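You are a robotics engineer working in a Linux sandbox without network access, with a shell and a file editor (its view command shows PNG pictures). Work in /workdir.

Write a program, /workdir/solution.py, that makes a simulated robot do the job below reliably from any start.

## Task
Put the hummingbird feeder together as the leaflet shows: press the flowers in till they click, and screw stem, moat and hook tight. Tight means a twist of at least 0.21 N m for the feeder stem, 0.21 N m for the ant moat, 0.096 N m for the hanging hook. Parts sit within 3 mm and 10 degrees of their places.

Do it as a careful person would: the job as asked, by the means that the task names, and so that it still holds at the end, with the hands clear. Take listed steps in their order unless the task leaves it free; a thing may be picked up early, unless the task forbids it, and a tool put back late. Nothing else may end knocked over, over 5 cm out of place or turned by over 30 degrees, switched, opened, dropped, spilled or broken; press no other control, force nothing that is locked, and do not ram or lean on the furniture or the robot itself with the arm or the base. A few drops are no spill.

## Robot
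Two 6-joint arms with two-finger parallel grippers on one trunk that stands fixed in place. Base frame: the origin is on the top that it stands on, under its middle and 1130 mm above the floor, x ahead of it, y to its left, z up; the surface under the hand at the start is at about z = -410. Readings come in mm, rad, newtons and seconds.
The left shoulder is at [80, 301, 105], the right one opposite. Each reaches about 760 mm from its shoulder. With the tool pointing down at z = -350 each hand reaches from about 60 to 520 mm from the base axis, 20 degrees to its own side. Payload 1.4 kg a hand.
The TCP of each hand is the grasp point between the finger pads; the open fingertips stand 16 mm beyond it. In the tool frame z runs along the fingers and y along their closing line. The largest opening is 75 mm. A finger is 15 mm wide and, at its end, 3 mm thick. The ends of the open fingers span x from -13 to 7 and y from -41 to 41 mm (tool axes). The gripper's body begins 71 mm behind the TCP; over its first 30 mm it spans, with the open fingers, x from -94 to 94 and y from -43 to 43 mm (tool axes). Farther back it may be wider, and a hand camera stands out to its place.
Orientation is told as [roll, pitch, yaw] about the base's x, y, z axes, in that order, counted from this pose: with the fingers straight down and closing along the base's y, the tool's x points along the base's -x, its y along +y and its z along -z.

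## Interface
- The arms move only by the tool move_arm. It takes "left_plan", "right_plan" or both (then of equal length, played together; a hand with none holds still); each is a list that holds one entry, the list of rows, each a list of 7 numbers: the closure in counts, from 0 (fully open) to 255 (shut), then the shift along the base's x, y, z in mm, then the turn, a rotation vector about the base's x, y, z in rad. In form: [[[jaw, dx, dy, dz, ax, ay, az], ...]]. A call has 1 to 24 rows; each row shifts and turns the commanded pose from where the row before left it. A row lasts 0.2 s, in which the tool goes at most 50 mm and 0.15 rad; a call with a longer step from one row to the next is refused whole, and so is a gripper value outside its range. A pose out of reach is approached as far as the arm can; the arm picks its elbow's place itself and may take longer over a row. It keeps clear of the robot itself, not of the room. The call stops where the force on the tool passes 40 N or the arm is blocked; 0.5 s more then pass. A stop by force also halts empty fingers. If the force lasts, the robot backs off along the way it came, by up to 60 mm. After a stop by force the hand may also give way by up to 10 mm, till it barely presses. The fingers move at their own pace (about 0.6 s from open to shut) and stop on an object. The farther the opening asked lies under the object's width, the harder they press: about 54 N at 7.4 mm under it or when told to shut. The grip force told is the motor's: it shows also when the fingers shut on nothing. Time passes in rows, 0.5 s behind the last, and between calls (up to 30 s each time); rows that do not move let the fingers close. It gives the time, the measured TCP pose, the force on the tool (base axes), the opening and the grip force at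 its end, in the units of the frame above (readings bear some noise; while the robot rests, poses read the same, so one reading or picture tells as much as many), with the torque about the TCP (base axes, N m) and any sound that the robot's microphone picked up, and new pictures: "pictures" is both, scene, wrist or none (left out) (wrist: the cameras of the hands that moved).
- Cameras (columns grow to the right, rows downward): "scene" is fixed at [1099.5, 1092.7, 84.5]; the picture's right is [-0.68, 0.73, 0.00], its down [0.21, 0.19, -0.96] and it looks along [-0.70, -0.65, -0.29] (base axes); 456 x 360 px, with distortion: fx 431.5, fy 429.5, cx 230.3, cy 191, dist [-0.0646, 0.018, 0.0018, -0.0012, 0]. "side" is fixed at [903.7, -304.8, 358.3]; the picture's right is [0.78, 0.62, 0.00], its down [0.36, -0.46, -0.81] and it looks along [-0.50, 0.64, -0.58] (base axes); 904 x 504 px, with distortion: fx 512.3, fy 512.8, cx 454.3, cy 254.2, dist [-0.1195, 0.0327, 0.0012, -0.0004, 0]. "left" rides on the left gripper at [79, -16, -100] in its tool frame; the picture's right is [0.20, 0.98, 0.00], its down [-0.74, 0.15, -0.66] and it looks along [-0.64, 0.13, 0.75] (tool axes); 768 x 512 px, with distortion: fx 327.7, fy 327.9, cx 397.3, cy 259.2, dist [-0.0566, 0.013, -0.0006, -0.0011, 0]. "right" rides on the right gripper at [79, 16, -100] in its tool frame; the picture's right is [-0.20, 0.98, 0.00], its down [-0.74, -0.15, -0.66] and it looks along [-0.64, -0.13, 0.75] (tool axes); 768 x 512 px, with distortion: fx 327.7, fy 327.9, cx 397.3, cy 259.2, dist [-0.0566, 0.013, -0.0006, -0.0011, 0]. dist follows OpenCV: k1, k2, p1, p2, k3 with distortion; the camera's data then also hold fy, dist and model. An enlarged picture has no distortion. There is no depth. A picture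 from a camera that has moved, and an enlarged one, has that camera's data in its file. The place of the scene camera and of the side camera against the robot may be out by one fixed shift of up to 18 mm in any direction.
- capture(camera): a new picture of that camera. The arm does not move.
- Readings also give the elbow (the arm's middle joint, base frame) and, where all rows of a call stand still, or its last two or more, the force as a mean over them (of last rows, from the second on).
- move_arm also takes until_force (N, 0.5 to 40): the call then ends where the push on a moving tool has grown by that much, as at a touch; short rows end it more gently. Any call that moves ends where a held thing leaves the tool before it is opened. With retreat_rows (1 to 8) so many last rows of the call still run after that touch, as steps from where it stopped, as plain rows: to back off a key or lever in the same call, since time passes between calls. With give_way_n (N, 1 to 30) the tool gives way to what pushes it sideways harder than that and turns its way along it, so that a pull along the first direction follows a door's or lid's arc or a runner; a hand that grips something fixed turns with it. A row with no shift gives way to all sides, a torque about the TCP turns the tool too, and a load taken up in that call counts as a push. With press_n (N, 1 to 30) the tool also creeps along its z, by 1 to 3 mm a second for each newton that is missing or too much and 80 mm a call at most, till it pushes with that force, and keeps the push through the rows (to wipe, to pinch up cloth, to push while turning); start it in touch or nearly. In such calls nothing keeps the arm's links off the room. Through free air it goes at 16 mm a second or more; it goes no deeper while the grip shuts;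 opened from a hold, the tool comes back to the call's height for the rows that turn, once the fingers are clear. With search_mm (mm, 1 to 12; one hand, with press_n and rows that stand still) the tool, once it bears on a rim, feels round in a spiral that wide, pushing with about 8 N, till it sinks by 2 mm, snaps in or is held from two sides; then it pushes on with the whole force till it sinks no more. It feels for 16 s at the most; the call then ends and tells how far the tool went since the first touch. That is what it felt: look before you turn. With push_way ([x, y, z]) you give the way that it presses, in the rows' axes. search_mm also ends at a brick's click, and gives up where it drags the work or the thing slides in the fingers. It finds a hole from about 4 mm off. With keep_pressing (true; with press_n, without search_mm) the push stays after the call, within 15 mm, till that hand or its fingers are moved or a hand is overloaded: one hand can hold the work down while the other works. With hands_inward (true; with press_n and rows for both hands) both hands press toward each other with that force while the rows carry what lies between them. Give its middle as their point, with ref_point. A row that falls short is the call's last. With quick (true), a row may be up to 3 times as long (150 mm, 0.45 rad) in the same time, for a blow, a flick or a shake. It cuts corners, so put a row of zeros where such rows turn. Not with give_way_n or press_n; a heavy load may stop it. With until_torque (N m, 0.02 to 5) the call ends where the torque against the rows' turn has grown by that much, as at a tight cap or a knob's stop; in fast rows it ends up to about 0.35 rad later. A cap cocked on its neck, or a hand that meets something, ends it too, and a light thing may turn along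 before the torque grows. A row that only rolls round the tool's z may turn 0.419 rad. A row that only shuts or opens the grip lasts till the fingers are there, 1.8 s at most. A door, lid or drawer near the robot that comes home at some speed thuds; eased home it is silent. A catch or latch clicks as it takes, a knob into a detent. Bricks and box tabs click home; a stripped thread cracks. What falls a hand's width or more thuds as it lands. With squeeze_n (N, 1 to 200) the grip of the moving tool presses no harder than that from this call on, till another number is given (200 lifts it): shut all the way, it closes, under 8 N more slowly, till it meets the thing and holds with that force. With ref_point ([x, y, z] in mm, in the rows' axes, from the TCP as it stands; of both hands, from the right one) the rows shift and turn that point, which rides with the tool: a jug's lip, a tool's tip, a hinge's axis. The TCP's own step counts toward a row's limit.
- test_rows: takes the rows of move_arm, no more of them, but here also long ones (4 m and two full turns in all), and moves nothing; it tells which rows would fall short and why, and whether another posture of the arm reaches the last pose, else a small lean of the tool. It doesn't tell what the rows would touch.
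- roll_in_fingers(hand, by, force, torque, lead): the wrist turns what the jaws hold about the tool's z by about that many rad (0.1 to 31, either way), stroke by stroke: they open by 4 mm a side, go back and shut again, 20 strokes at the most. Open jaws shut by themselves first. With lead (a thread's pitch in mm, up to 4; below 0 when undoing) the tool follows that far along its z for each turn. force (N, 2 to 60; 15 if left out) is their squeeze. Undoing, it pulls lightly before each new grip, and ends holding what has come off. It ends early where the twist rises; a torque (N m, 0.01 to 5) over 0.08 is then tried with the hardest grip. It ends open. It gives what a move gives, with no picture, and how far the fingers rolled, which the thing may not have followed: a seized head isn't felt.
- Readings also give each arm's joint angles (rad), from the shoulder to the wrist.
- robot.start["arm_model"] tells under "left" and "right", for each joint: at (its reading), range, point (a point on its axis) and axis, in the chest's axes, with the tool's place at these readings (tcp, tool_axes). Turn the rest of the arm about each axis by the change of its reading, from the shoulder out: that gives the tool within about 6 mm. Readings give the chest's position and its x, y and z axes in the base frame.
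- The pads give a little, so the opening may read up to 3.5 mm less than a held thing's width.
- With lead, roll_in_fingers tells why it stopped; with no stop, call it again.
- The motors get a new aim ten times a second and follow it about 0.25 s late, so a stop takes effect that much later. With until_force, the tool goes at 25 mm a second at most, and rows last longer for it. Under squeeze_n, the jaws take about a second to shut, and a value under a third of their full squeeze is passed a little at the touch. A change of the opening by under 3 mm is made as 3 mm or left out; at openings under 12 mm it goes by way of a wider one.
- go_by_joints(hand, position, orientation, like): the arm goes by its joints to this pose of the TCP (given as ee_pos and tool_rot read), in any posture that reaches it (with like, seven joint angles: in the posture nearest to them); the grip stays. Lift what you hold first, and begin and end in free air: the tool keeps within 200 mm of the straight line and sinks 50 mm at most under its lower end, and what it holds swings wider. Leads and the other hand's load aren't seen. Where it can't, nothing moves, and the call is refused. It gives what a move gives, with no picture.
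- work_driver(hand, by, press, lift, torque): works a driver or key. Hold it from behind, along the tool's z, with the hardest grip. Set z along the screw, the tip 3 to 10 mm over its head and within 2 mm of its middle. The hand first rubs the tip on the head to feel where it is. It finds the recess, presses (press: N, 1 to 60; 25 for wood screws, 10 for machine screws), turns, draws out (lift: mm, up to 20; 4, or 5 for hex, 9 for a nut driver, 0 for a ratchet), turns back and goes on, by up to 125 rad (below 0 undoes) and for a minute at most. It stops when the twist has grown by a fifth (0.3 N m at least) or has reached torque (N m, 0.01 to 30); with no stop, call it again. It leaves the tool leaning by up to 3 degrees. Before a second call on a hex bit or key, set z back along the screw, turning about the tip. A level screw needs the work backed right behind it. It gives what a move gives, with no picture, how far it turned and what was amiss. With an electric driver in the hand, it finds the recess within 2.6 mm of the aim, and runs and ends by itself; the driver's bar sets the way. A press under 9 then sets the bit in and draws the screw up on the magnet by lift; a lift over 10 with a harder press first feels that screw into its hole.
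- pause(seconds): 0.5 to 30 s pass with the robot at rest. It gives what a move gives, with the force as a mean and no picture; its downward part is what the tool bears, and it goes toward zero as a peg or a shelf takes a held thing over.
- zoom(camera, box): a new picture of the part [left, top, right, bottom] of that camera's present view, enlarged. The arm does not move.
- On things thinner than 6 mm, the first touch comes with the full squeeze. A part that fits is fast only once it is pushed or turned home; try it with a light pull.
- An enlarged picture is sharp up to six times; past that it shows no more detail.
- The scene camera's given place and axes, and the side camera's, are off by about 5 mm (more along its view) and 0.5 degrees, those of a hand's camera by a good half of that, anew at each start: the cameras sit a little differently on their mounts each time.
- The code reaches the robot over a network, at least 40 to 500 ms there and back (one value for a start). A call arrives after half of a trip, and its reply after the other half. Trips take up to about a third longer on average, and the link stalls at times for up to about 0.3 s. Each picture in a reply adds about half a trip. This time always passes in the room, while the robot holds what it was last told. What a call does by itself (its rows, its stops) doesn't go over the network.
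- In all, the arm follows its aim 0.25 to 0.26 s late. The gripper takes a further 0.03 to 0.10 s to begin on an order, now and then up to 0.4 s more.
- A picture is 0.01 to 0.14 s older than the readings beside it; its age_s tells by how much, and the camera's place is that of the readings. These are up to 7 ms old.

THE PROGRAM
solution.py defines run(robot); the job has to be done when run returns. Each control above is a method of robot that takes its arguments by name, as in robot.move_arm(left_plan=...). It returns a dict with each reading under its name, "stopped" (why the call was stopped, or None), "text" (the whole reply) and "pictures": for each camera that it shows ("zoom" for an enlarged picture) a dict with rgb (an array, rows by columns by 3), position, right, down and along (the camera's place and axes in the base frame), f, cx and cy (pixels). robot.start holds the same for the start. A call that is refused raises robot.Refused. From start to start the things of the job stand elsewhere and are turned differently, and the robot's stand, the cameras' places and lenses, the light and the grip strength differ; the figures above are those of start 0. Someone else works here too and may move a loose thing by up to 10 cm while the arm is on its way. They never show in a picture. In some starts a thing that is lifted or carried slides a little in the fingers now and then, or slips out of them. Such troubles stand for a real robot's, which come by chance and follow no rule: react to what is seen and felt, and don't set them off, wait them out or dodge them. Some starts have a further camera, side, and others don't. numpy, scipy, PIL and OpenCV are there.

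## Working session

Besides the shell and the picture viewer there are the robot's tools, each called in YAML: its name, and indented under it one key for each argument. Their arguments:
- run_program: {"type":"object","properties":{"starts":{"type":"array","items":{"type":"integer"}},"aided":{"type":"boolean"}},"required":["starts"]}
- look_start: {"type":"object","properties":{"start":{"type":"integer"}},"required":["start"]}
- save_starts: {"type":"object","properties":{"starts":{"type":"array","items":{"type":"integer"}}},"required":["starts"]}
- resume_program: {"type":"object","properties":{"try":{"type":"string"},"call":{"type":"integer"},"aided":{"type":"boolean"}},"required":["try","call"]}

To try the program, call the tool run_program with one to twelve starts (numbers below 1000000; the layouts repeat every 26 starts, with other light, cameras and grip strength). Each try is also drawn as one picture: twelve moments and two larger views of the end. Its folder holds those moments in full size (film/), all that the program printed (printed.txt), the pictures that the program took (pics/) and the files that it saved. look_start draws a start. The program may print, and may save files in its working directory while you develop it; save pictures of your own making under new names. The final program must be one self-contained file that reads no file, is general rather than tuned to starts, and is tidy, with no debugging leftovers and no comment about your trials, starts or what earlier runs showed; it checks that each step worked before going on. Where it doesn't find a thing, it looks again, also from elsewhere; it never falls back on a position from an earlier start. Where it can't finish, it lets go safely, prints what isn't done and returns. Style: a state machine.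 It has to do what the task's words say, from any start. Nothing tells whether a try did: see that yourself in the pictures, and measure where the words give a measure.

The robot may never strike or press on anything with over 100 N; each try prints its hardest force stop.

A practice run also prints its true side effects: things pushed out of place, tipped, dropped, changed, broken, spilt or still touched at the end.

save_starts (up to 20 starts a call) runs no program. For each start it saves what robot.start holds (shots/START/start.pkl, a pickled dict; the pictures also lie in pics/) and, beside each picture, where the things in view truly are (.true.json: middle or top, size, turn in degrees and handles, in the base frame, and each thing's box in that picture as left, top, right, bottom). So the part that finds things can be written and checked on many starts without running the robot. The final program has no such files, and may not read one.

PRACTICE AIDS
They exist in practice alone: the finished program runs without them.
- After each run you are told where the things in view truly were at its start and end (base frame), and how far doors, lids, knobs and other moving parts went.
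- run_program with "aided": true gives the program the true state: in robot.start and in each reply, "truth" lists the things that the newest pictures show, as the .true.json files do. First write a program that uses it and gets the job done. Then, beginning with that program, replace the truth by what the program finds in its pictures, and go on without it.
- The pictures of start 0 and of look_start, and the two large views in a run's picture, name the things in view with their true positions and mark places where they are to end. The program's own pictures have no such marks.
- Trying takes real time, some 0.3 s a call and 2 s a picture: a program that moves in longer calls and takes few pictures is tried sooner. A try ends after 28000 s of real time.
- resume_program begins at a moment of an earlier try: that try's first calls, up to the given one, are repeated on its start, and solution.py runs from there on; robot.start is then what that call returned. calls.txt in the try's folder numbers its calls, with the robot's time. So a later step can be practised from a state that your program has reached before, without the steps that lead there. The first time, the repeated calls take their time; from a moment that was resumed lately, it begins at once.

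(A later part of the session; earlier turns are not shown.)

```bash
cd /workdir/dev; cat p10_geom.py p20_parts.py p25_steps.py p60_survey.py
```

```text
"""Puts the hummingbird feeder together, with the left arm and the camera on its hand.

The hand first looks over the table; those pictures also tell the errors of the arm's readings.
Then a state machine (Job, at the end) takes the leaflet's steps in their order. Each part is found,
grasped, measured in the fingers, lowered onto the feeder and, if need be, pressed till it clicks or
screwed till it is tight. Lengths are in mm, angles in rad, places in the base frame.
"""

import contextlib
import copy
import enum
import functools
import itertools
from collections import namedtuple

import cv2
import numpy as np
from scipy.optimize import least_squares
from scipy.spatial import ConvexHull
from scipy.spatial.transform import Rotation

UP = np.array([0.0, 0.0, 1.0])
DOWNWARD = np.diag([-1.0, 1.0, -1.0])      # tool axes with the fingers straight down
TABLE_Z = -410.0
TABLE = np.array([(215, -200), (605, 950)])    # corners of the area in which parts may be


# ---------------------------------------------------------------- geometry

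def unit(v):
    v = np.asarray(v, float)
    return v / np.maximum(np.linalg.norm(v, axis=-1, keepdims=True), 1e-12)


def turn(rotvec):
    return cv2.Rodrigues(np.asarray(rotvec, float))[0]


def rotvec(matrix):
    return Rotation.from_matrix(matrix).as_rotvec()


def turn_onto(a, b):
    """The shortest turn that takes direction a to direction b."""
    axis = np.cross(a, b)
    return turn(unit(axis) * np.arctan2(np.linalg.norm(axis), np.dot(a, b)))


def angle_between(a, b):
    return np.arccos(np.clip(np.dot(a, b), -1, 1))


def wrap(angle, period=2 * np.pi):
    return (angle + period / 2) % period - period / 2


def squared_up(columns):
    """The turn nearest to three roughly orthogonal axes."""
    u, _, v = np.linalg.svd(np.transpose(columns))
    return u @ v


def but(things, *left_out):
    return [thing for thing in things if thing not in left_out]


def circle(radius, z, count):
    angles = np.arange(count) * 2 * np.pi / count
    return np.c_[radius * np.cos(angles), radius * np.sin(angles), np.full(count, z)]


class Pose:
    """A rigid placement: axes R and origin p."""

    def __init__(self, p=(0, 0, 0), R=None):
        self.p = np.array(p, float)
        self.R = np.eye(3) if R is None else np.array(R, float)

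    def __matmul__(self, other):
        R = self.R @ other.R
        square = 1.5 * R - 0.5 * R @ R.T @ R
        return Pose(self.p + self.R @ other.p, square)

    def __call__(self, points):
        return np.asarray(points, float) @ self.R.T + self.p

    @property
    def inverse(self):
        return Pose(-self.R.T @ self.p, self.R.T)

    @property
    def axis(self):
        return self.R[:, 2]

    @property
    def spin(self):
        return np.arctan2(self.R[1, 0], self.R[0, 0])

    def levelled(self, about=None):
        return self.turned(turn_onto(self.axis, UP), about)

    def shifted(self, shift):
        return Pose(self.p + shift, self.R)

    def slid(self, sight, rise):
        """The pose moved along a line of sight till it has risen by so much."""
        return self.shifted(sight * rise / sight[2])

    def turned(self, R, about=None):
        about = self.p if about is None else about
        return Pose(about + R @ (self.p - about), R @ self.R)

    def nudged(self, step):
        return Pose(self.p + step[:3], turn(step[3:]) @ self.R)

    def step_to(self, other):
        return np.r_[other.p - self.p, rotvec(other.R @ self.R.T)]


# ---------------------------------------------------------------- the parts

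# Colours are given relative to the table top's.
COLOURS = {
    "table": (1.0, 1.0, 1.0), "red": (0.9, 0.25, 0.32), "green": (0.3, 0.65, 0.45),
    "yellow": (1.15, 0.97, 0.38), "orange": (1.1, 0.6, 0.25), "brass": (0.75, 0.6, 0.22),
    "white": (1.15, 1.22, 1.38), "clear": (0.95, 1.0, 1.09), "dark": (0.25, 0.22, 0.25),
    "wood": (0.8, 0.65, 0.45),
}
COLOUR_NAMES = list(COLOURS)
PORTS = circle(40, 10, 6)                  # the mouths of the cover's holes


def lathe(colour, *outline, at=(0.0, 0.0)):
    """Segments (x, y, r0, z0, r1, z1, colour) of a surface turned about a vertical axis."""
    return [(*at, *a, *b, COLOUR_NAMES.index(colour)) for a, b in zip(outline, outline[1:])]


def stud(z, length):
    return lathe("brass", (2.9, z), (2.9, z + length - 1), (2, z + length), (0, z + length))


def petals():
    return sum((lathe("yellow", (0, 12.8), (5.3, 12.8), (5.3, 21), (0, 21), at=point[:2])
                for point in circle(7.3, 0, 5)), [])


# Each shape stands on its own z = 0, sizes in mm.
SHAPES = {name: np.array(segments) for name, segments in {
    "dish": lathe("clear", (56, 0), (60, 3), (60, 13), (66, 15), (66, 17), (60, 17), (60, 34),
                  (58, 34), (58, 3), (0, 3))
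    + lathe("red", (11.8, 3), (11.8, 10), (8, 10), (8, 47), (5.5, 50), (0, 50)) + stud(50, 12),
    "ring": lathe("red", (62.2, 0), (64.8, 0), (65.6, 2), (65.6, 10), (65, 11), (61.7, 11),
                  (61.7, 2), (62.2, 0))
    + lathe("red", (86.4, 0), (90.3, 0), (90.3, 4), (89.3, 5), (86, 5), (86.4, 0)),
    "guard": lathe("white", (8.5, 0), (52, 0), (52, 3), (13, 3), (13, 15), (12, 16), (8.5, 16),
                   (8.5, 0)),
    "cover": lathe("red", (8.5, 6.2), (56, 6.2), (56, 0), (57.5, 0), (57.5, 6), (64, 6), (64, 9),
                   (63, 10), (14, 10), (14, 23), (13, 24), (8.5, 24), (8.5, 6.2)),
    "flower": lathe("yellow", (0, 0), (4, 0), (4.5, 1), (4.5, 12.8))
    + lathe("yellow", (5, 21), (0, 21)) + petals()
    + lathe("orange", (4.5, 21.1), (0, 21.1)) + lathe("dark", (1.5, 21.2), (0, 21.2)),
    "stem": lathe("red", (0, 0), (12.5, 0), (13, 15), (5, 23), (5, 67), (11, 73), (11, 75), (4, 75),
                  (4, 85), (0, 85)) + stud(85, 12),
    "shade": lathe("green", (4.6, 22), (67, 0), (69, 0), (69, 1.5), (40, 16), (13, 25), (13, 34),
                   (4.6, 34), (4.6, 22)),
    "moat": lathe("red", (0, 0), (21, 0), (24, 3), (24, 25), (23, 26), (21.5, 26), (21.5, 3),
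                  (7, 3), (7, 29), (0, 29)) + stud(29, 10),
    "hook": lathe("brass", (0, 0), (9.7, 0), (10, 12.5), (1.8, 15.5), (1.8, 27), (0, 27)),
    "stud": stud(0, 10),                                      # the feeder's top, at any stage
    "socket": lathe("wood", (21, 0), (21, 11), (0, 11)),      # the holder round one flower
}.items()}

# The hook's wire, and the ball that it sweeps as it turns.
WIRE = np.array([(13.2 * np.cos(a), 0, 44 + 13.2 * np.sin(a)) for a in np.linspace(-1.1, 3.2, 24)])
WIRE_BALL = np.vstack([WIRE @ turn(UP * angle).T for angle in np.arange(8) * np.pi / 4])
SHAPES["whole hook"] = np.vstack([SHAPES["hook"]] + [
    lathe("brass", (0, z - 2.3), (2.3, z), (0, z + 2.3), at=(x, 0)) for x, _, z in WIRE])

# What tells how a part is turned: points, the colour they have or lack, and the part's symmetry.
MARKS = {
    "ring": (np.vstack([circle(r, 4, 6) for r in (72, 76, 80)]), "red", 1, 6),
    "cover": (np.vstack([circle(r, 8, 6) for r in (38.5, 40, 41.5)]), "red", -1, 6),
    "flower": (np.vstack([circle(r, 21, 5) for r in (10.5, 11.5)]), "yellow", 1, 5),
    "hook": (WIRE, "brass", 1, 1),
}


@functools.cache
def surface(kind):
    """Points all over a shape."""
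    points = [WIRE_BALL] if kind == "hook" else []
    for x, y, r0, z0, r1, z1, _ in SHAPES[kind]:
        for r, z in np.linspace((r0, z0), (r1, z1), int(np.hypot(r1 - r0, z1 - z0) / 7) + 2):
            points.append(circle(r, z, int(min(2 * r, 8 + r)) + 1) + [x, y, 0])
    return np.unique(np.vstack(points).round(1), axis=0)


class Part:
    """A shape at a pose."""

    def __init__(self, kind, pose):
        self.kind = kind
        self.pose = pose
        self.shape = SHAPES[kind]
        self.height = self.shape[:, [3, 5]].max()
        self.radius = np.max(self.shape[:, [2, 4]].max(1) + np.hypot(*self.shape[:, :2].T))
        self.size = np.hypot(self.radius, self.height / 2)
        self.small = self.radius < 30
        self.tipping = np.arctan2(self.shape[self.shape[:, 3] < 1, 2].max(), 0.35 * self.height)
        self.ported = False
        self.tries = 0

    def show_ports(self):
        """Adds the holes to the cover's shape, once it is known how the cover is turned."""
        walls = [lathe("red", (4.8, 6.2), (4.8, 9.4), (5.4, 10), at=point[:2]) for point in PORTS]
        self.shape, self.ported = np.vstack([SHAPES[self.kind], *walls]), True

    @property
    def middle(self):
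        return self.pose([0, 0, self.height / 2])

    @property
    def upright(self):
        return angle_between(self.pose.axis, UP) < 0.17

    @property
    def lowest(self):
        return self.pose(surface(self.kind))[:, 2].min()

    def cast(self, eye, rays):
        """How far each ray from eye runs till it meets the part, and the colour there."""
        x, y, r0, z0, r1, z1, colour = self.shape.T
        o = self.pose.inverse(eye)
        d = rays @ self.pose.R
        dx, dy, dz = d[:, :1], d[:, 1:2], d[:, 2:]
        ox, oy = o[0] - x, o[1] - y
        flat = z0 == z1
        slope = (r1 - r0) / np.where(flat, 1, z1 - z0)
        radius = r0 + slope * (o[2] - z0)
        a = dx ** 2 + dy ** 2 - (slope * dz) ** 2
        b = ox * dx + oy * dy - radius * slope * dz
        c = ox ** 2 + oy ** 2 - radius ** 2
        with np.errstate(divide="ignore", invalid="ignore"):
            t = (z0 - o[2]) / dz
            where = ox + t * dx + 1j * (oy + t * dy)
            hit = flat & (t > 0) & ((np.abs(where) - r0) * (np.abs(where) - r1) <= 0)
            if self.ported:
                folded = np.abs(where) * np.exp(1j * wrap(np.angle(where), np.pi / 3))
                hit &= np.abs(folded - PORTS[0, 0]) > np.where(z0 < 10, 4.8, 5.4)
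            reach = np.where(hit, t, np.inf)
            root = np.sqrt(b * b - a * c)
            for t in ((-b - root) / a, (-b + root) / a):
                z = o[2] + t * dz
                hit = ~flat & (t > 0) & ((z - z0) * (z - z1) <= 0)
                reach = np.minimum(reach, np.where(hit, t, np.inf))
        return reach.min(1), colour[reach.argmin(1)].astype(int)

    def contours(self, eye, spacing):
        """Points and tangents on the creases and on the outlines as seen from eye."""
        o = self.pose.inverse(eye)
        points, tangents = [], []
        rims = np.unique(np.r_[self.shape[:, :4], self.shape[:, [0, 1, 4, 5]]], axis=0)
        for x, y, r, z in rims[rims[:, 2] > 0]:
            a = np.linspace(0, 2 * np.pi, max(16, int(2 * np.pi * r / spacing)), endpoint=False)
            points.append(np.c_[x + r * np.cos(a), y + r * np.sin(a), 0 * a + z])
            tangents.append(np.c_[-np.sin(a), np.cos(a), 0 * a])
        for x, y, r0, z0, r1, z1, _ in self.shape:
            if z0 == z1:
                continue
            cosine = (r0 + (r1 - r0) / (z1 - z0) * (o[2] - z0)) / np.hypot(o[0] - x, o[1] - y)
            count = int(np.hypot(r1 - r0, z1 - z0) / spacing + 0.5)
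            if abs(cosine) >= 1 or not count:
                continue
            share = (np.arange(count)[:, None] + 0.5) / count
            for side in (-1, 1):
                a = np.arctan2(o[1] - y, o[0] - x) + side * np.arccos(cosine)
                ends = np.array([[x + r * np.cos(a), y + r * np.sin(a), z]
                                 for r, z in ((r0, z0), (r1, z1))])
                points.append(ends[0] + share * (ends[1] - ends[0]))
                tangents.append(np.tile(unit(ends[1] - ends[0]), (count, 1)))
        return self.pose(np.vstack(points)), np.vstack(tangents) @ self.pose.R.T


def extent(parts):
    """The middle and the radius of a ball round some parts."""
    largest = max(parts, key=lambda part: part.size)
    return largest.middle, max(np.hypot(np.linalg.norm(part.middle - largest.middle), part.size)
                               for part in parts)


def first_hit(parts, eye, rays):
    """Distance, colour and part index of what each ray meets first (the table if nothing)."""
    reach = np.full(len(rays), np.inf)
    colour = np.zeros(len(rays), int)
    which = np.full(len(rays), -1)
    for index, part in enumerate(parts):
        miss = np.linalg.norm(np.cross(rays, part.middle - eye), axis=1)
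        near = np.flatnonzero(miss < part.size + 1)
        if len(near):
            t, c = part.cast(eye, rays[near])
            nearer = t < reach[near]
            hit = near[nearer]
            reach[hit], colour[hit], which[hit] = t[nearer], c[nearer], index
    return reach, colour, which


# The leaflet's steps. Heights are those of a part's foot over the dish's: where it meets its mate,
# where it comes to rest when slid on, and where it is home. twist is what counts as tight.
Step = namedtuple("Step", "kind entry rest home twist")
STEPS = [Step("ring", 34, 18, 18, 0), Step("guard", 50, 10, 10, 0), Step("cover", 44, 28, 28, 0),
         *[Step("flower", 38.5, 30, 29, 0)] * len(PORTS),
         Step("stem", 62, 55, 52, 0.21), Step("shade", 127, 105, 105, 0),
         Step("moat", 149, 142, 139, 0.21), Step("hook", 178, 174, 168, 0.096)]
PITCH = 1.0

# ---------------------------------------------------------------- getting one's bearings

# Outlooks: bearing (deg) and distance from the arm's base, height, yaw and tilt (deg) of the tool.
CLOSE_UPS = [(48, 440, -240, 0, 10), (42, 400, -240, 80, 0), (20, 370, -230, -75, 0),
             (5, 280, -260, 0, 20), (0, 400, -240, 60, -15), (-15, 400, -230, 100, 0),
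             (-40, 400, -250, 0, 0), (-35, 300, -240, -50, 15), (-25, 290, -250, 20, 25),
             (-5, 330, -270, 0, -5)]
OVERVIEW = [(-38, 300, -90, 0, -20), (-30, 330, -90, 0, -3), (0, 320, -90, 0, -5),
            (35, 350, -90, 0, -18), (42, 380, -90, 0, 0)]
LANDMARKS = ["dish", "ring", "guard", "cover", "shade", "moat", "stem"]


def park_right_arm(robot):
    shift = np.array([300, -250, 112]) - robot.start["right_ee_pos"]
    count = int(np.linalg.norm(shift) / 35) + 1
    robot.move_arm(right_plan=[[[0, *(shift / count).tolist(), 0, 0, 0]] * count])


def outlook_pose(hand, outlook):
    bearing, distance, z, yaw, tilt = outlook
    point = hand.chain.points[0] * [1, 1, 0] + turn(UP * np.radians(bearing)) @ [distance, 0, z]
    return Pose(point, hand.facing(point, np.radians(yaw), np.radians(tilt)))


def outlooks_round(hand, point, z):
    """Outlooks on a place on the table from three sides."""
    distance = np.linalg.norm((point - hand.chain.points[0])[:2])
    reach = np.clip(distance - 50, 300, 400)
    return [(np.degrees(hand.bearing(point) + side * 110 / distance), reach, z, -40 * side,
             np.clip((distance - reach - 50) / 5, -20, 15)) for side in (-1, 0, 1)]


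def visit(hand, outlook):
    """Takes a picture from an outlook; returns it with the joint readings."""
    joints = hand.posture(outlook_pose(hand, outlook))
    if joints is not None:
        hand.go(hand.sweep(hand.joints, joints) + [joints] * 4)
    return hand.picture(), hand.joints, hand.lean, hand.opening


def shot_view(hand, shot):
    picture, joints, lean, opening = shot
    return hand.view(picture, hand.build.tool(joints, lean), opening)


def table_colour(view):
    """The commonest colour on the part of the table before the arm."""
    points = np.stack(np.mgrid[260:500:6, 100:550:6, TABLE_Z:TABLE_Z + 1], -1).reshape(1, -1, 3)
    pixels = view.project(points)
    return np.median(view.sample(pixels)[view.shows(pixels)], 0)


def see_fingertips(hand):
    """Pixels of both fingertips at several openings, which tie the camera to the fingers."""
    tips = []
    for opening in (20, 48, 75):
        hand.set_opening(opening)
        picture = hand.robot.zoom(camera="left", box=[250, 120, 550, 320])["pictures"]["zoom"]
        view = View(picture, hand.build.mount, hand.table_colour)
        for side in (-1, 1):
            point = (FINGERTIP + [0, hand.opening / 2, 0]) * [1, side, 1]
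            pixel = find_fingertip(view, point)
            if pixel is not None:
                tips.append((view, point, pixel))
    return tips


def survey(hand):
    """Looks over the table and learns the arm's errors; returns the views and the larger parts."""
    hand.table_colour = table_colour(shot_view(hand, visit(hand, OVERVIEW[2])))
    tips = see_fingertips(hand)
    shots = [visit(hand, outlook) for outlook in CLOSE_UPS]
    tips += see_fingertips(hand)
    shots += [visit(hand, outlook) for outlook in OVERVIEW]
    if len(tips) < 4:
        raise Setback("the fingertips cannot be made out")
    views = [shot_view(hand, shot) for shot in shots[len(CLOSE_UPS):]]
    parts = [Part(kind, Pose([0, 0, TABLE_Z])) for kind in LANDMARKS]
    places = {part.kind: part.pose.p for part in parts
              if search(views, part, [], sink=8, tilt=0.03)}
    for radius, sink, tilt in ((40, 8, 0.03), (8, 2, 0.01), (8, 2, 0.01)):
        surveys = []
        for shot in shots:
            view = shot_view(hand, shot)
            parts = [Part(kind, Pose(place)) for kind, place in places.items()]
            fits = {part.kind: measure(view, part, but(parts, part), radius, sink, tilt)
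                    for part in parts}
            fits = {kind: result for kind, result in fits.items() if result.share > 0.65}
            if fits:
                surveys.append((shot[1], shot[2], view.pose, fits))
        if len(surveys) < 6:
            raise Setback("too few of the parts are in sight")
        hand.build, places = calibrate(hand.build, surveys, tips, places)
        note("survey", [len(s[3]) for s in surveys], len(tips))
    return ([shot_view(hand, shot) for shot in shots[::-1]],
            [Part(kind, Pose(place)) for kind, place in places.items()])
```

```bash
cd /workdir/dev; cat p30_vision.py p35_tumbled.py
```

```text
# ---------------------------------------------------------------- pictures

def tone(colour):
    """Hue shares and a lightly weighted brightness, so that shadows change it little."""
    total = colour.sum(-1, keepdims=True) + 0.06
    return np.concatenate([(colour + 0.02) / total, 0.08 * np.log(total)], -1)


TONES = tone(np.array(list(COLOURS.values())))
ALIKE = {"yellow": ["brass"], "brass": ["yellow"], "white": ["clear"], "clear": ["white"]}


class View:
    """One picture with its camera; colours are relative to the table top's."""

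    def __init__(self, picture, pose, table_colour):
        self.pose = pose
        self.focal = np.array([picture["f"], picture.get("fy", picture["f"])])
        self.centre = np.array([picture["cx"], picture["cy"]])
        self.dist = np.array(picture.get("dist", np.zeros(5)), float)
        self.colour = cv2.GaussianBlur(picture["rgb"].astype(np.float32), (0, 0), 0.8)
        self.colour /= np.float32(table_colour)
        self.size = np.array(self.colour.shape[1::-1])
        self.hidden = np.zeros(self.colour.shape[:2], np.uint8)
        scores = tone(self.colour) @ np.float32(TONES.T) - np.float32((TONES ** 2).sum(1) / 2)
        self.nearest = scores.argmax(-1).astype(np.uint8)

    def project(self, points):
        q = self.pose.inverse(points)
        depth = np.maximum(q[..., 2], 1.0)
        x, y = np.clip(q[..., 0] / depth, -3, 3), np.clip(q[..., 1] / depth, -3, 3)
        k1, k2, p1, p2, k3 = self.dist
        r2 = x * x + y * y
        gain = 1 + r2 * (k1 + r2 * (k2 + r2 * k3))
        return self.centre + self.focal * np.stack(
            [x * gain + 2 * p1 * x * y + p2 * (r2 + 2 * x * x),
             y * gain + 2 * p2 * x * y + p1 * (r2 + 2 * y * y)], -1)

    def rays(self, pixels):
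        matrix = np.diag([*self.focal, 1.0])
        matrix[:2, 2] = self.centre
        flat = cv2.undistortPoints(np.reshape(pixels, (-1, 1, 2)).astype(float), matrix, self.dist)
        return unit(np.c_[flat[:, 0], np.ones(len(flat))] @ self.pose.R.T)

    def scale(self, point):
        """Pixels to the millimetre at a point."""
        return self.focal[0] / max(self.pose.inverse(point)[2], 20.0)

    def frames(self, point, margin):
        """Whether a point lies in the picture, or less than margin (mm) outside it."""
        beyond = np.abs(self.project(point) - self.size / 2) - self.size / 2
        return self.pose.inverse(point)[2] > 40 and beyond.max() < margin * self.scale(point)

    def shows(self, pixels):
        inside = np.all((pixels >= 2) & (pixels < self.size - 3), axis=-1)
        u, v = np.moveaxis(np.clip(pixels, 0, self.size - 1).astype(int), -1, 0)
        return inside & (self.hidden[v, u] == 0)

    def sample(self, pixels):
        """Colours at a two-dimensional array of pixels."""
        return cv2.remap(self.colour, pixels.astype(np.float32), None, cv2.INTER_LINEAR,
                         borderMode=cv2.BORDER_REPLICATE)

    def hide(self, points):
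        """Leaves out of account what lies behind the hull of these points."""
        if np.all(self.pose.inverse(points)[:, 2] > 5):
            outline = cv2.convexHull(self.project(points).round().astype(np.int32))
            cv2.fillConvexPoly(self.hidden, outline, 1)
            cv2.polylines(self.hidden, [outline], True, 1, 4)

    def copy(self):
        view = copy.copy(self)
        view.hidden = self.hidden.copy()
        return view

    def without(self, parts):
        view = self.copy()
        for part in parts:
            view.hide(part.contours(self.pose.p, 8.0)[0])
        return view

    def has_colour(self, points, name, strictly=False):
        """For each point: 1 if it is seen in that colour, -1 if in another, 0 if it is not seen."""
        right = np.isin(COLOUR_NAMES, [name] + ([] if strictly else ALIKE.get(name, [])))
        pixels = self.project(points) + 0.5
        u, v = np.moveaxis(np.clip(pixels, 0, self.size - 1).astype(int), -1, 0)
        return np.where(right[self.nearest[v, u]], 1, -1) * self.shows(pixels)


def spot(view, parts, radius, step=3.0):
    """Finds the level shift, within radius, for which the colours of some parts agree best.

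    Returns that shift and the agreement, which is 1 at best.
    """
    eye, (middle, size) = view.pose.p, extent(parts)
    across = turn_onto(UP, unit(middle - eye))[:, :2]
    grid = np.mgrid[-1:1:48j, -1:1:48j].reshape(2, -1).T
    rays = unit(middle + 1.1 * (size + 6) * grid @ across.T - eye)
    reach, colour, _ = first_hit(parts, eye, rays)
    hit = np.isfinite(reach)
    border = cv2.dilate(np.uint8(hit.reshape(48, 48)), np.ones((7, 7), np.uint8)).ravel() > hit
    points = eye + rays * np.where(hit, reach, np.linalg.norm(middle - eye))[:, None]
    colours, counts = np.unique(colour[hit], return_counts=True)
    groups = [(hit & (colour == c), c, np.sqrt(n)) for c, n in zip(colours, counts) if n > 8]
    total = sum(weight for *_, weight in groups)
    groups.append((border, colours[counts.argmax()], -total))
    offsets = np.arange(-(radius // step), radius // step + 1) * step
    shifts = np.stack(np.meshgrid(offsets, offsets, 0), -1).reshape(-1, 3)
    score = np.zeros(len(shifts))
    for chosen, c, weight in groups:
        probes = points[chosen]
        if len(probes):
            probes = probes[np.linspace(0, len(probes) - 1, min(len(probes), 50)).astype(int)]
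            agreement = view.has_colour(shifts[:, None] + probes, COLOUR_NAMES[c], weight < 0)
            score += weight * agreement.mean(1)
    score /= 2 * total
    best = np.argmax(score - 0.03 * np.linalg.norm(shifts, axis=1) / radius)
    return shifts[best], score[best]


def find_spin(view, part):
    """Turns the part about its axis till its marks agree with the view; tells how well they do."""
    points, colour, sign, symmetry = MARKS[part.kind]
    angles = np.arange(60) * 2 * np.pi / 60 / symmetry
    turned = np.array([points @ turn(UP * angle).T for angle in angles])
    score = sign * view.has_colour(part.pose(turned), colour).mean(1)
    peak = np.maximum(0, score - (score.max() + np.median(score)) / 2)
    peak *= np.abs(wrap(symmetry * (angles - angles[score.argmax()]))) < 1.3
    angle = np.angle(np.sum(peak * np.exp(1j * symmetry * angles))) / symmetry
    part.pose = part.pose @ Pose(R=turn(UP * angle))
    return (score.max() - score.min()) / 2


class Edges:
    """The changes of colour that some parts should cause in a view, and where they do."""

    def __init__(self, view, parts, others, spacing):
        eye = view.pose.p
        found = [part.contours(eye, spacing) for part in parts]
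        points, tangents = (np.vstack(column) for column in zip(*found))
        seen = view.shows(view.project(points))
        points, tangents = points[seen], tangents[seen]
        across = unit(np.cross(points - eye, tangents))
        scene = [*parts, *others]
        t0, c0, _ = first_hit(scene, eye, unit(points - 0.08 * across - eye))
        t1, c1, _ = first_hit(scene, eye, unit(points + 0.08 * across - eye))
        if parts[0].kind == "flower":          # the holder may lie behind it
            c0[np.isinf(t0)] = c1[np.isinf(t1)] = COLOUR_NAMES.index("wood")
        keep = (c0 != c1) & (np.minimum(t0, t1) > np.linalg.norm(points - eye, axis=1) - 2)
        self.view = view
        self.points = points[keep]
        self.change = TONES[c1[keep]] - TONES[c0[keep]]
        along = unit(view.project(self.points + 0.1 * tangents[keep]) - view.project(self.points))
        normal = along[:, ::-1] * [1, -1]
        aside = view.project(self.points + 0.1 * across[keep]) - view.project(self.points)
        self.normal = normal * np.sign(np.sum(normal * aside, 1))[:, None]

    def search(self, reach):
        """Looks for each edge up to reach pixels to either side of where it should be."""
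        view = self.view
        offsets = np.arange(-int(reach) - 5, int(reach) + 6)
        start = view.project(self.points)
        line = start[:, None] + offsets[:, None] * self.normal[:, None]
        aside = 1.5 * (self.normal[:, ::-1] * [1, -1])[:, None]
        colour = sum(view.sample(line + k * aside) for k in (-1, 0, 1)) / 3
        strength = np.sum(self.change ** 2, 1)
        level = np.einsum("nsk,nk->ns", tone(colour), self.change / strength[:, None])
        rise = (level[:, 4:] - level[:, :-4])[:, 3:-3] * view.shows(line[:, 5:-5])
        best = np.argmax(np.minimum(rise, 0.7 + 0.1 * rise)
                         * np.exp(-0.5 * (offsets[5:-5] / (1.2 * reach)) ** 2), 1)
        rows = np.arange(len(best))[:, None]
        self.found = rise[rows[:, 0], best] > 0.22
        window = colour[rows, best[:, None] + np.arange(1, 10)] ** 2
        span = window[:, -1] - window[:, 0]
        share = np.einsum("nsk,nk->ns", window - window[:, :1], span)
        share = np.clip(share / (np.sum(span ** 2, 1)[:, None] + 1e-9), 0, 1)
        offset = offsets[5 + best] + 4.5 - share.sum(1)
        self.pixels = start + offset[:, None] * self.normal
        self.weight = self.found * np.minimum(1, strength / 0.12 ** 2)
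        self.plainness = np.minimum(1, strength / 0.04 ** 2) ** 2

    def misfit(self, points):
        return np.sum((self.view.project(points) - self.pixels) * self.normal, 1)


class Fit:
    """What a view tells of a pose: share and length of the agreeing edges, linear equations."""

    def __init__(self, pose, share=0.0, length=0.0, equations=np.zeros((7, 7))):
        self.pose, self.share, self.length = pose, share, length
        self.good = share > 0.5
        self.equations = np.linalg.qr(equations, mode="r")[:6]

    def misfit(self, pose):
        return self.equations @ np.r_[self.pose.step_to(pose), 1]

    def slopes_about(self, point):
        """How the misfit grows with a shift, and with a turn about a point."""
        shift, twist = self.equations[:, :3], self.equations[:, 3:6]
        return np.c_[shift, twist + np.cross(self.pose.p - point, shift)]


def fit(view, parts, others=(), slack=6.0, shift=10.0, tilt=0.05, spin=0.01):
    """Moves the parts as one body onto their edges in the view.

    slack is how far (mm) they may be off in the picture; shift (mm), tilt and spin (rad) tell how
    well their pose is known. The first part's pose stands for the whole.
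    """
    first = parts[0].pose
    seats = [first.inverse @ part.pose for part in parts]
    scale = view.scale(first.p)
    prior = np.diag(np.r_[np.ones(3) / np.square(shift), np.ones(3) / tilt ** 2])
    prior[3:, 3:] += np.outer(first.axis, first.axis) * (1 / spin ** 2 - 1 / tilt ** 2)
    spacing = np.clip(max(part.shape[:, 2].max() for part in parts) / 16, 0.8, 3.0)
    reach = max(slack * scale, 4)
    for _ in range(int(np.ceil(np.log(reach / 4) / np.log(1.7))) + 2):
        edges = Edges(view, parts, others, spacing)
        if len(edges.points) < 12:
            return Fit(first)
        edges.search(reach)
        pose = parts[0].pose
        local = pose.inverse(edges.points)
        for cutoff in np.geomspace(1.5 * reach, max(reach / 2.5, 2.5), 4):
            error = edges.misfit(pose(local))
            slopes = np.stack([edges.misfit(pose.nudged(step)(local)) - error
                               for step in 1e-4 * np.eye(6)], 1) / 1e-4
            weight = edges.weight * np.maximum(0, 1 - (error / cutoff) ** 2) ** 2
            weight = weight / (0.5 * cutoff) ** 2 * min(1, 60 / (weight.sum() + 1e-9))
            information = slopes.T @ (weight[:, None] * slopes) + prior
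            pull = slopes.T @ (weight * error) + prior @ first.step_to(pose)
            pose = pose.nudged(-np.linalg.solve(information, pull))
        for part, seat in zip(parts, seats):
            part.pose = pose @ seat
        reach = max(reach / 1.7, 4)
    error = edges.misfit(pose(local))
    agreeing = edges.plainness[edges.found & (np.abs(error) < max(1.5, 0.5 * scale))].sum()
    return Fit(pose, agreeing / edges.plainness.sum(), agreeing * spacing,
               np.sqrt(weight)[:, None] * np.c_[slopes, error])


def measure(view, part, others, radius, sink=0.3, tilt=0.008):
    """Fits a part that stands within radius of where it is thought to be.

    It is left where it was unless the fit is good. A wide part may look a little too large or
    small; it is then fitted at another distance and slid back to its height.
    """
    before = part.pose
    if radius < 50 and not view.frames(part.middle, part.size / 3):
        return Fit(before)
    shift, score = spot(view, [part], radius) if radius else (0, 1)
    if score < (0.35 if radius > 50 and part.small else 0.15):
        return Fit(before)
    petalled = part.kind == "flower"
    for depth, start in itertools.product((sink,) if part.small or sink > 1 else (sink, 3.0),
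                                          (shift, 0) if 0 < radius < 10 else (shift,)):
        part.pose, clear = before.shifted(start), view.copy()
        if part.kind == "hook":
            clear.hide(part.pose(WIRE_BALL))
        for slack in (5.0, 1.5):
            if petalled:
                find_spin(clear, part)
            result = fit(clear, [part], others, slack, np.array([8, 8, depth]), tilt,
                         spin=0.2 if petalled else 0.01)
        if result.good and result.length > 1.5 * part.radius:
            if depth > sink:
                note("   resized", part.kind, result.share, part.pose.p - before.p)
                part.pose = part.pose.slid(part.middle - view.pose.p, before.p[2] - part.pose.p[2])
            return result
    part.pose = before
    return Fit(before)


def search(views, part, known, **leeway):
    """Seeks a part all over the table, apart from the known ones; returns a view that shows it."""
    found = []
    for view in views:
        masked = view.without(known)
        for x, y in itertools.product(range(250, 620, 120), range(-100, 870, 120)):
            trial = Part(part.kind, Pose([x, y, part.pose.p[2]], part.pose.R))
            if view.frames(trial.middle, 70):
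                shift, score = spot(masked, [trial], 60, 4)
                found.append((score, trial.pose.shifted(shift), view))
    for score, pose, view in sorted(found, key=lambda entry: -entry[0])[:5]:
        trial = Part(part.kind, pose)
        if score > 0.35 and measure(view, trial, known, 0, **leeway).good:
            part.pose = trial.pose
            return view
    return None


def find_fingertip(view, point):
    """The pixel of a dark fingertip near a point; the view is given in tool axes."""
    y, z = np.mgrid[-9:9:0.1, -18:12:0.1]
    plane = point + np.stack([0 * y, y, z], -1)
    colour = view.sample(view.project(plane))
    level = np.minimum(colour.max(-1) + 2 * np.ptp(colour, axis=-1), 1.0)
    dark = level < (np.percentile(level[:, :40], 20) + np.median(level[:, -40:])) / 2
    _, labels = cv2.connectedComponents(cv2.morphologyEx(np.uint8(dark), cv2.MORPH_OPEN,
                                                         np.ones((7, 7), np.uint8)))
    finger = labels == np.bincount(labels[:, :40].ravel(), dark[:, :40].ravel()).argmax()
    end = z[finger].max()
    cap = finger & (z > end - 0.8)
    if end > 11 or np.ptp(y[cap]) > 4.5:
        return None
    return view.project(point + [0, y[cap].mean(), end + 0.05])

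# ---------------------------------------------------------------- finding what has fallen

# The colour of each part, the others that it may show, and that of a mark on one of its ends.
TINTS = {
    "ring": ("red", "", ""), "guard": ("white", "clear", ""), "cover": ("red", "", ""),
    "flower": ("yellow brass", "orange", "orange"), "stem": ("red", "brass yellow", "brass yellow"),
    "shade": ("green", "", ""), "moat": ("red", "brass yellow", "brass yellow"),
    "hook": ("brass yellow", "wood", ""),
}


def unexplained(view, known, *tints):
    """For each set of colours, a map of the view: 1 where it shows one of them that no known
    part accounts for, below 0 where it shows another, 0 where it cannot tell."""
    grid = np.moveaxis(np.mgrid[1:view.size[1]:3, 1:view.size[0]:3][::-1], 0, -1)
    reach, colour, _ = first_hit(known, view.pose.p, view.rays(grid))

    def widened(flags):
        coarse = np.uint8(flags.reshape(grid.shape[:2]))
        return cv2.dilate(cv2.resize(coarse, view.size), np.ones((5, 5)))

    for names in tints:
        own = np.isin(COLOUR_NAMES, names.split())
        level = np.where(own[view.nearest], 1 - widened(own[colour]),
                         0.4 * widened(reach < np.inf) - 0.6)
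        yield np.float32(level * (view.hidden == 0))


def blurred_at(image, view, points, blur):
    smooth = cv2.GaussianBlur(image, (0, 0), blur)
    return cv2.remap(smooth, view.project(points).astype(np.float32), None, cv2.INTER_LINEAR)


def stray_colour(views, part, known, top):
    """The point below top at which the views agree on seeing the part's colour; None if nowhere."""
    (x0, y0), (x1, y1) = TABLE
    points = np.moveaxis(np.mgrid[x0:x1:3, y0:y1:3, TABLE_Z + 6:top:4], 0, -1)
    points = points.reshape(len(points), -1, 3)
    votes, voters = 0, 1
    for view in views:
        level, = unexplained(view, known, TINTS[part.kind][0])
        blur = 0.55 * part.size * view.focal[0] / (view.pose.p[2] - TABLE_Z)
        votes += np.sqrt(blurred_at(np.maximum(0, level), view, points, blur))
        votes += 0.3 * blurred_at(np.minimum(0, level), view, points, blur)
        voters += view.shows(view.project(points))
    votes = votes / voters - np.linalg.norm((points - part.pose.p) * [1, 1, 3], axis=-1) / 6000
    note("   votes", part.kind, votes.max(), points.reshape(-1, 3)[votes.argmax()])
    return points.reshape(-1, 3)[votes.argmax()] if votes.max() > 0.04 else None


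class Screen:
    """What a view shows round a point, laid out for matching with drawings of a part."""

    HALF, PLAY = 32, 22                    # half the drawing's width, and how far it may shift

    def __init__(self, view, known, tints, centre, pitch):
        self.eye, self.pitch = view.pose.p, pitch
        self.marked = np.isin(COLOUR_NAMES, tints[2].split())
        span = np.arange(-self.HALF - self.PLAY, self.HALF + self.PLAY + 1) * pitch
        across = turn_onto(UP, unit(centre - self.eye))[:, :2]
        points = centre + np.dstack(np.meshgrid(span, span)) @ across.T
        self.rays = unit(points - self.eye)
        body, mark, colour = (
            blurred_at(image, view, points, 0.3 * pitch * view.scale(centre))
            for image in (*unexplained(view, known, " ".join(tints), tints[2]), view.colour))
        slope = np.sqrt(np.square(np.gradient(np.log(colour + 0.08), axis=(0, 1))).sum((0, 3)))
        crease = (np.minimum(1, slope / 0.12) - 0.4) * cv2.dilate(np.abs(body), np.ones((5, 5)))
        self.evidence = np.float32(np.dstack([body, 6 * (mark + 0.3), crease]))

    def match(self, part):
        """How well outline, mark and creases agree at the best shift; also the ray to that place,
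        and how much of the part has its colour there."""
        drawn = self.rays[self.PLAY:-self.PLAY, self.PLAY:-self.PLAY]
        reach, colour, _ = first_hit([part], self.eye, drawn.reshape(-1, 3))
        depth = np.minimum(reach, 1e4).reshape(drawn.shape[:2])
        creases = cv2.Laplacian(depth, -1) > 0.7 * self.pitch
        layers = [depth < 1e4, self.marked[colour].reshape(depth.shape),
                  2500 * creases / creases.sum()]
        response = cv2.matchTemplate(self.evidence, np.float32(np.dstack(layers)), cv2.TM_CCORR)
        row, column = np.unravel_index(response.argmax(), response.shape)
        body = self.evidence[row:row + len(depth), column:column + len(depth), 0][layers[0]]
        return response.max(), self.rays[row + self.HALF, column + self.HALF], body.mean()


def see_tumbled(view, part, others):
    """Measures anew a part that does not stand upright; tells whether it is still there."""
    before = part.pose
    if not fit(view, [part], others, 4, 2.0, 0.04, 0.05).good:
        part.pose = before
    note("   tumbled", before.step_to(part.pose)[:3], spot(view, [part], 6)[1])
    return spot(view, [part], 6)[1] > 0.2


def find_attitude(views, part, known, centre):
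    """Tries the part turned every way about a centre; tells whether some pose suits the views."""
    model = Part("whole hook" if part.kind == "hook" else part.kind, part.pose)
    screens = [Screen(view, known, TINTS[part.kind], centre, model.size / 30)
               for view in views if view.frames(centre, 0)]

    def rate(R):
        model.pose = Pose(centre, R) @ Pose(-UP * model.height / 2)
        gains, rays, shares = zip(*(screen.match(model) for screen in screens))
        across = np.eye(3) - np.einsum("ni,nj->nij", rays, rays)
        pull = np.einsum("nij,nj->i", across, [screen.eye - centre for screen in screens])
        model.pose = model.pose.shifted(np.linalg.solve(across.sum(0) + 0.01 * np.eye(3), pull))
        gap = model.lowest - TABLE_Z
        return (sum(gains) * (1 - 0.02 * max(0, -2 - gap)), np.mean(shares),
                model.pose.shifted(-UP * gap if gap < 3 else 0))

    if len(screens) < 2:
        return False
    random = np.random.default_rng(0)
    trials = [rate(R) for R in Rotation.random(600, random).as_matrix()]
    for count, steps, stride in ((14, 25, 0.25), (3, 50, 0.12)):
        trials = sorted(trials, key=lambda trial: -trial[0])[:count]
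        for index in list(range(count)) * steps:
            R = turn(random.normal(size=3) * stride * random.random()) @ trials[index][2].R
            trials[index] = max(trials[index], rate(R), key=lambda trial: trial[0])
    _, share, pose = max(trials, key=lambda trial: trial[0])
    note("   attitude", part.kind, share, pose.p - UP * TABLE_Z, np.degrees(np.arccos(pose.axis[2])), truth(Part(part.kind, pose)))
    if share > 0.35:
        part.pose = pose
    return share > 0.35
```

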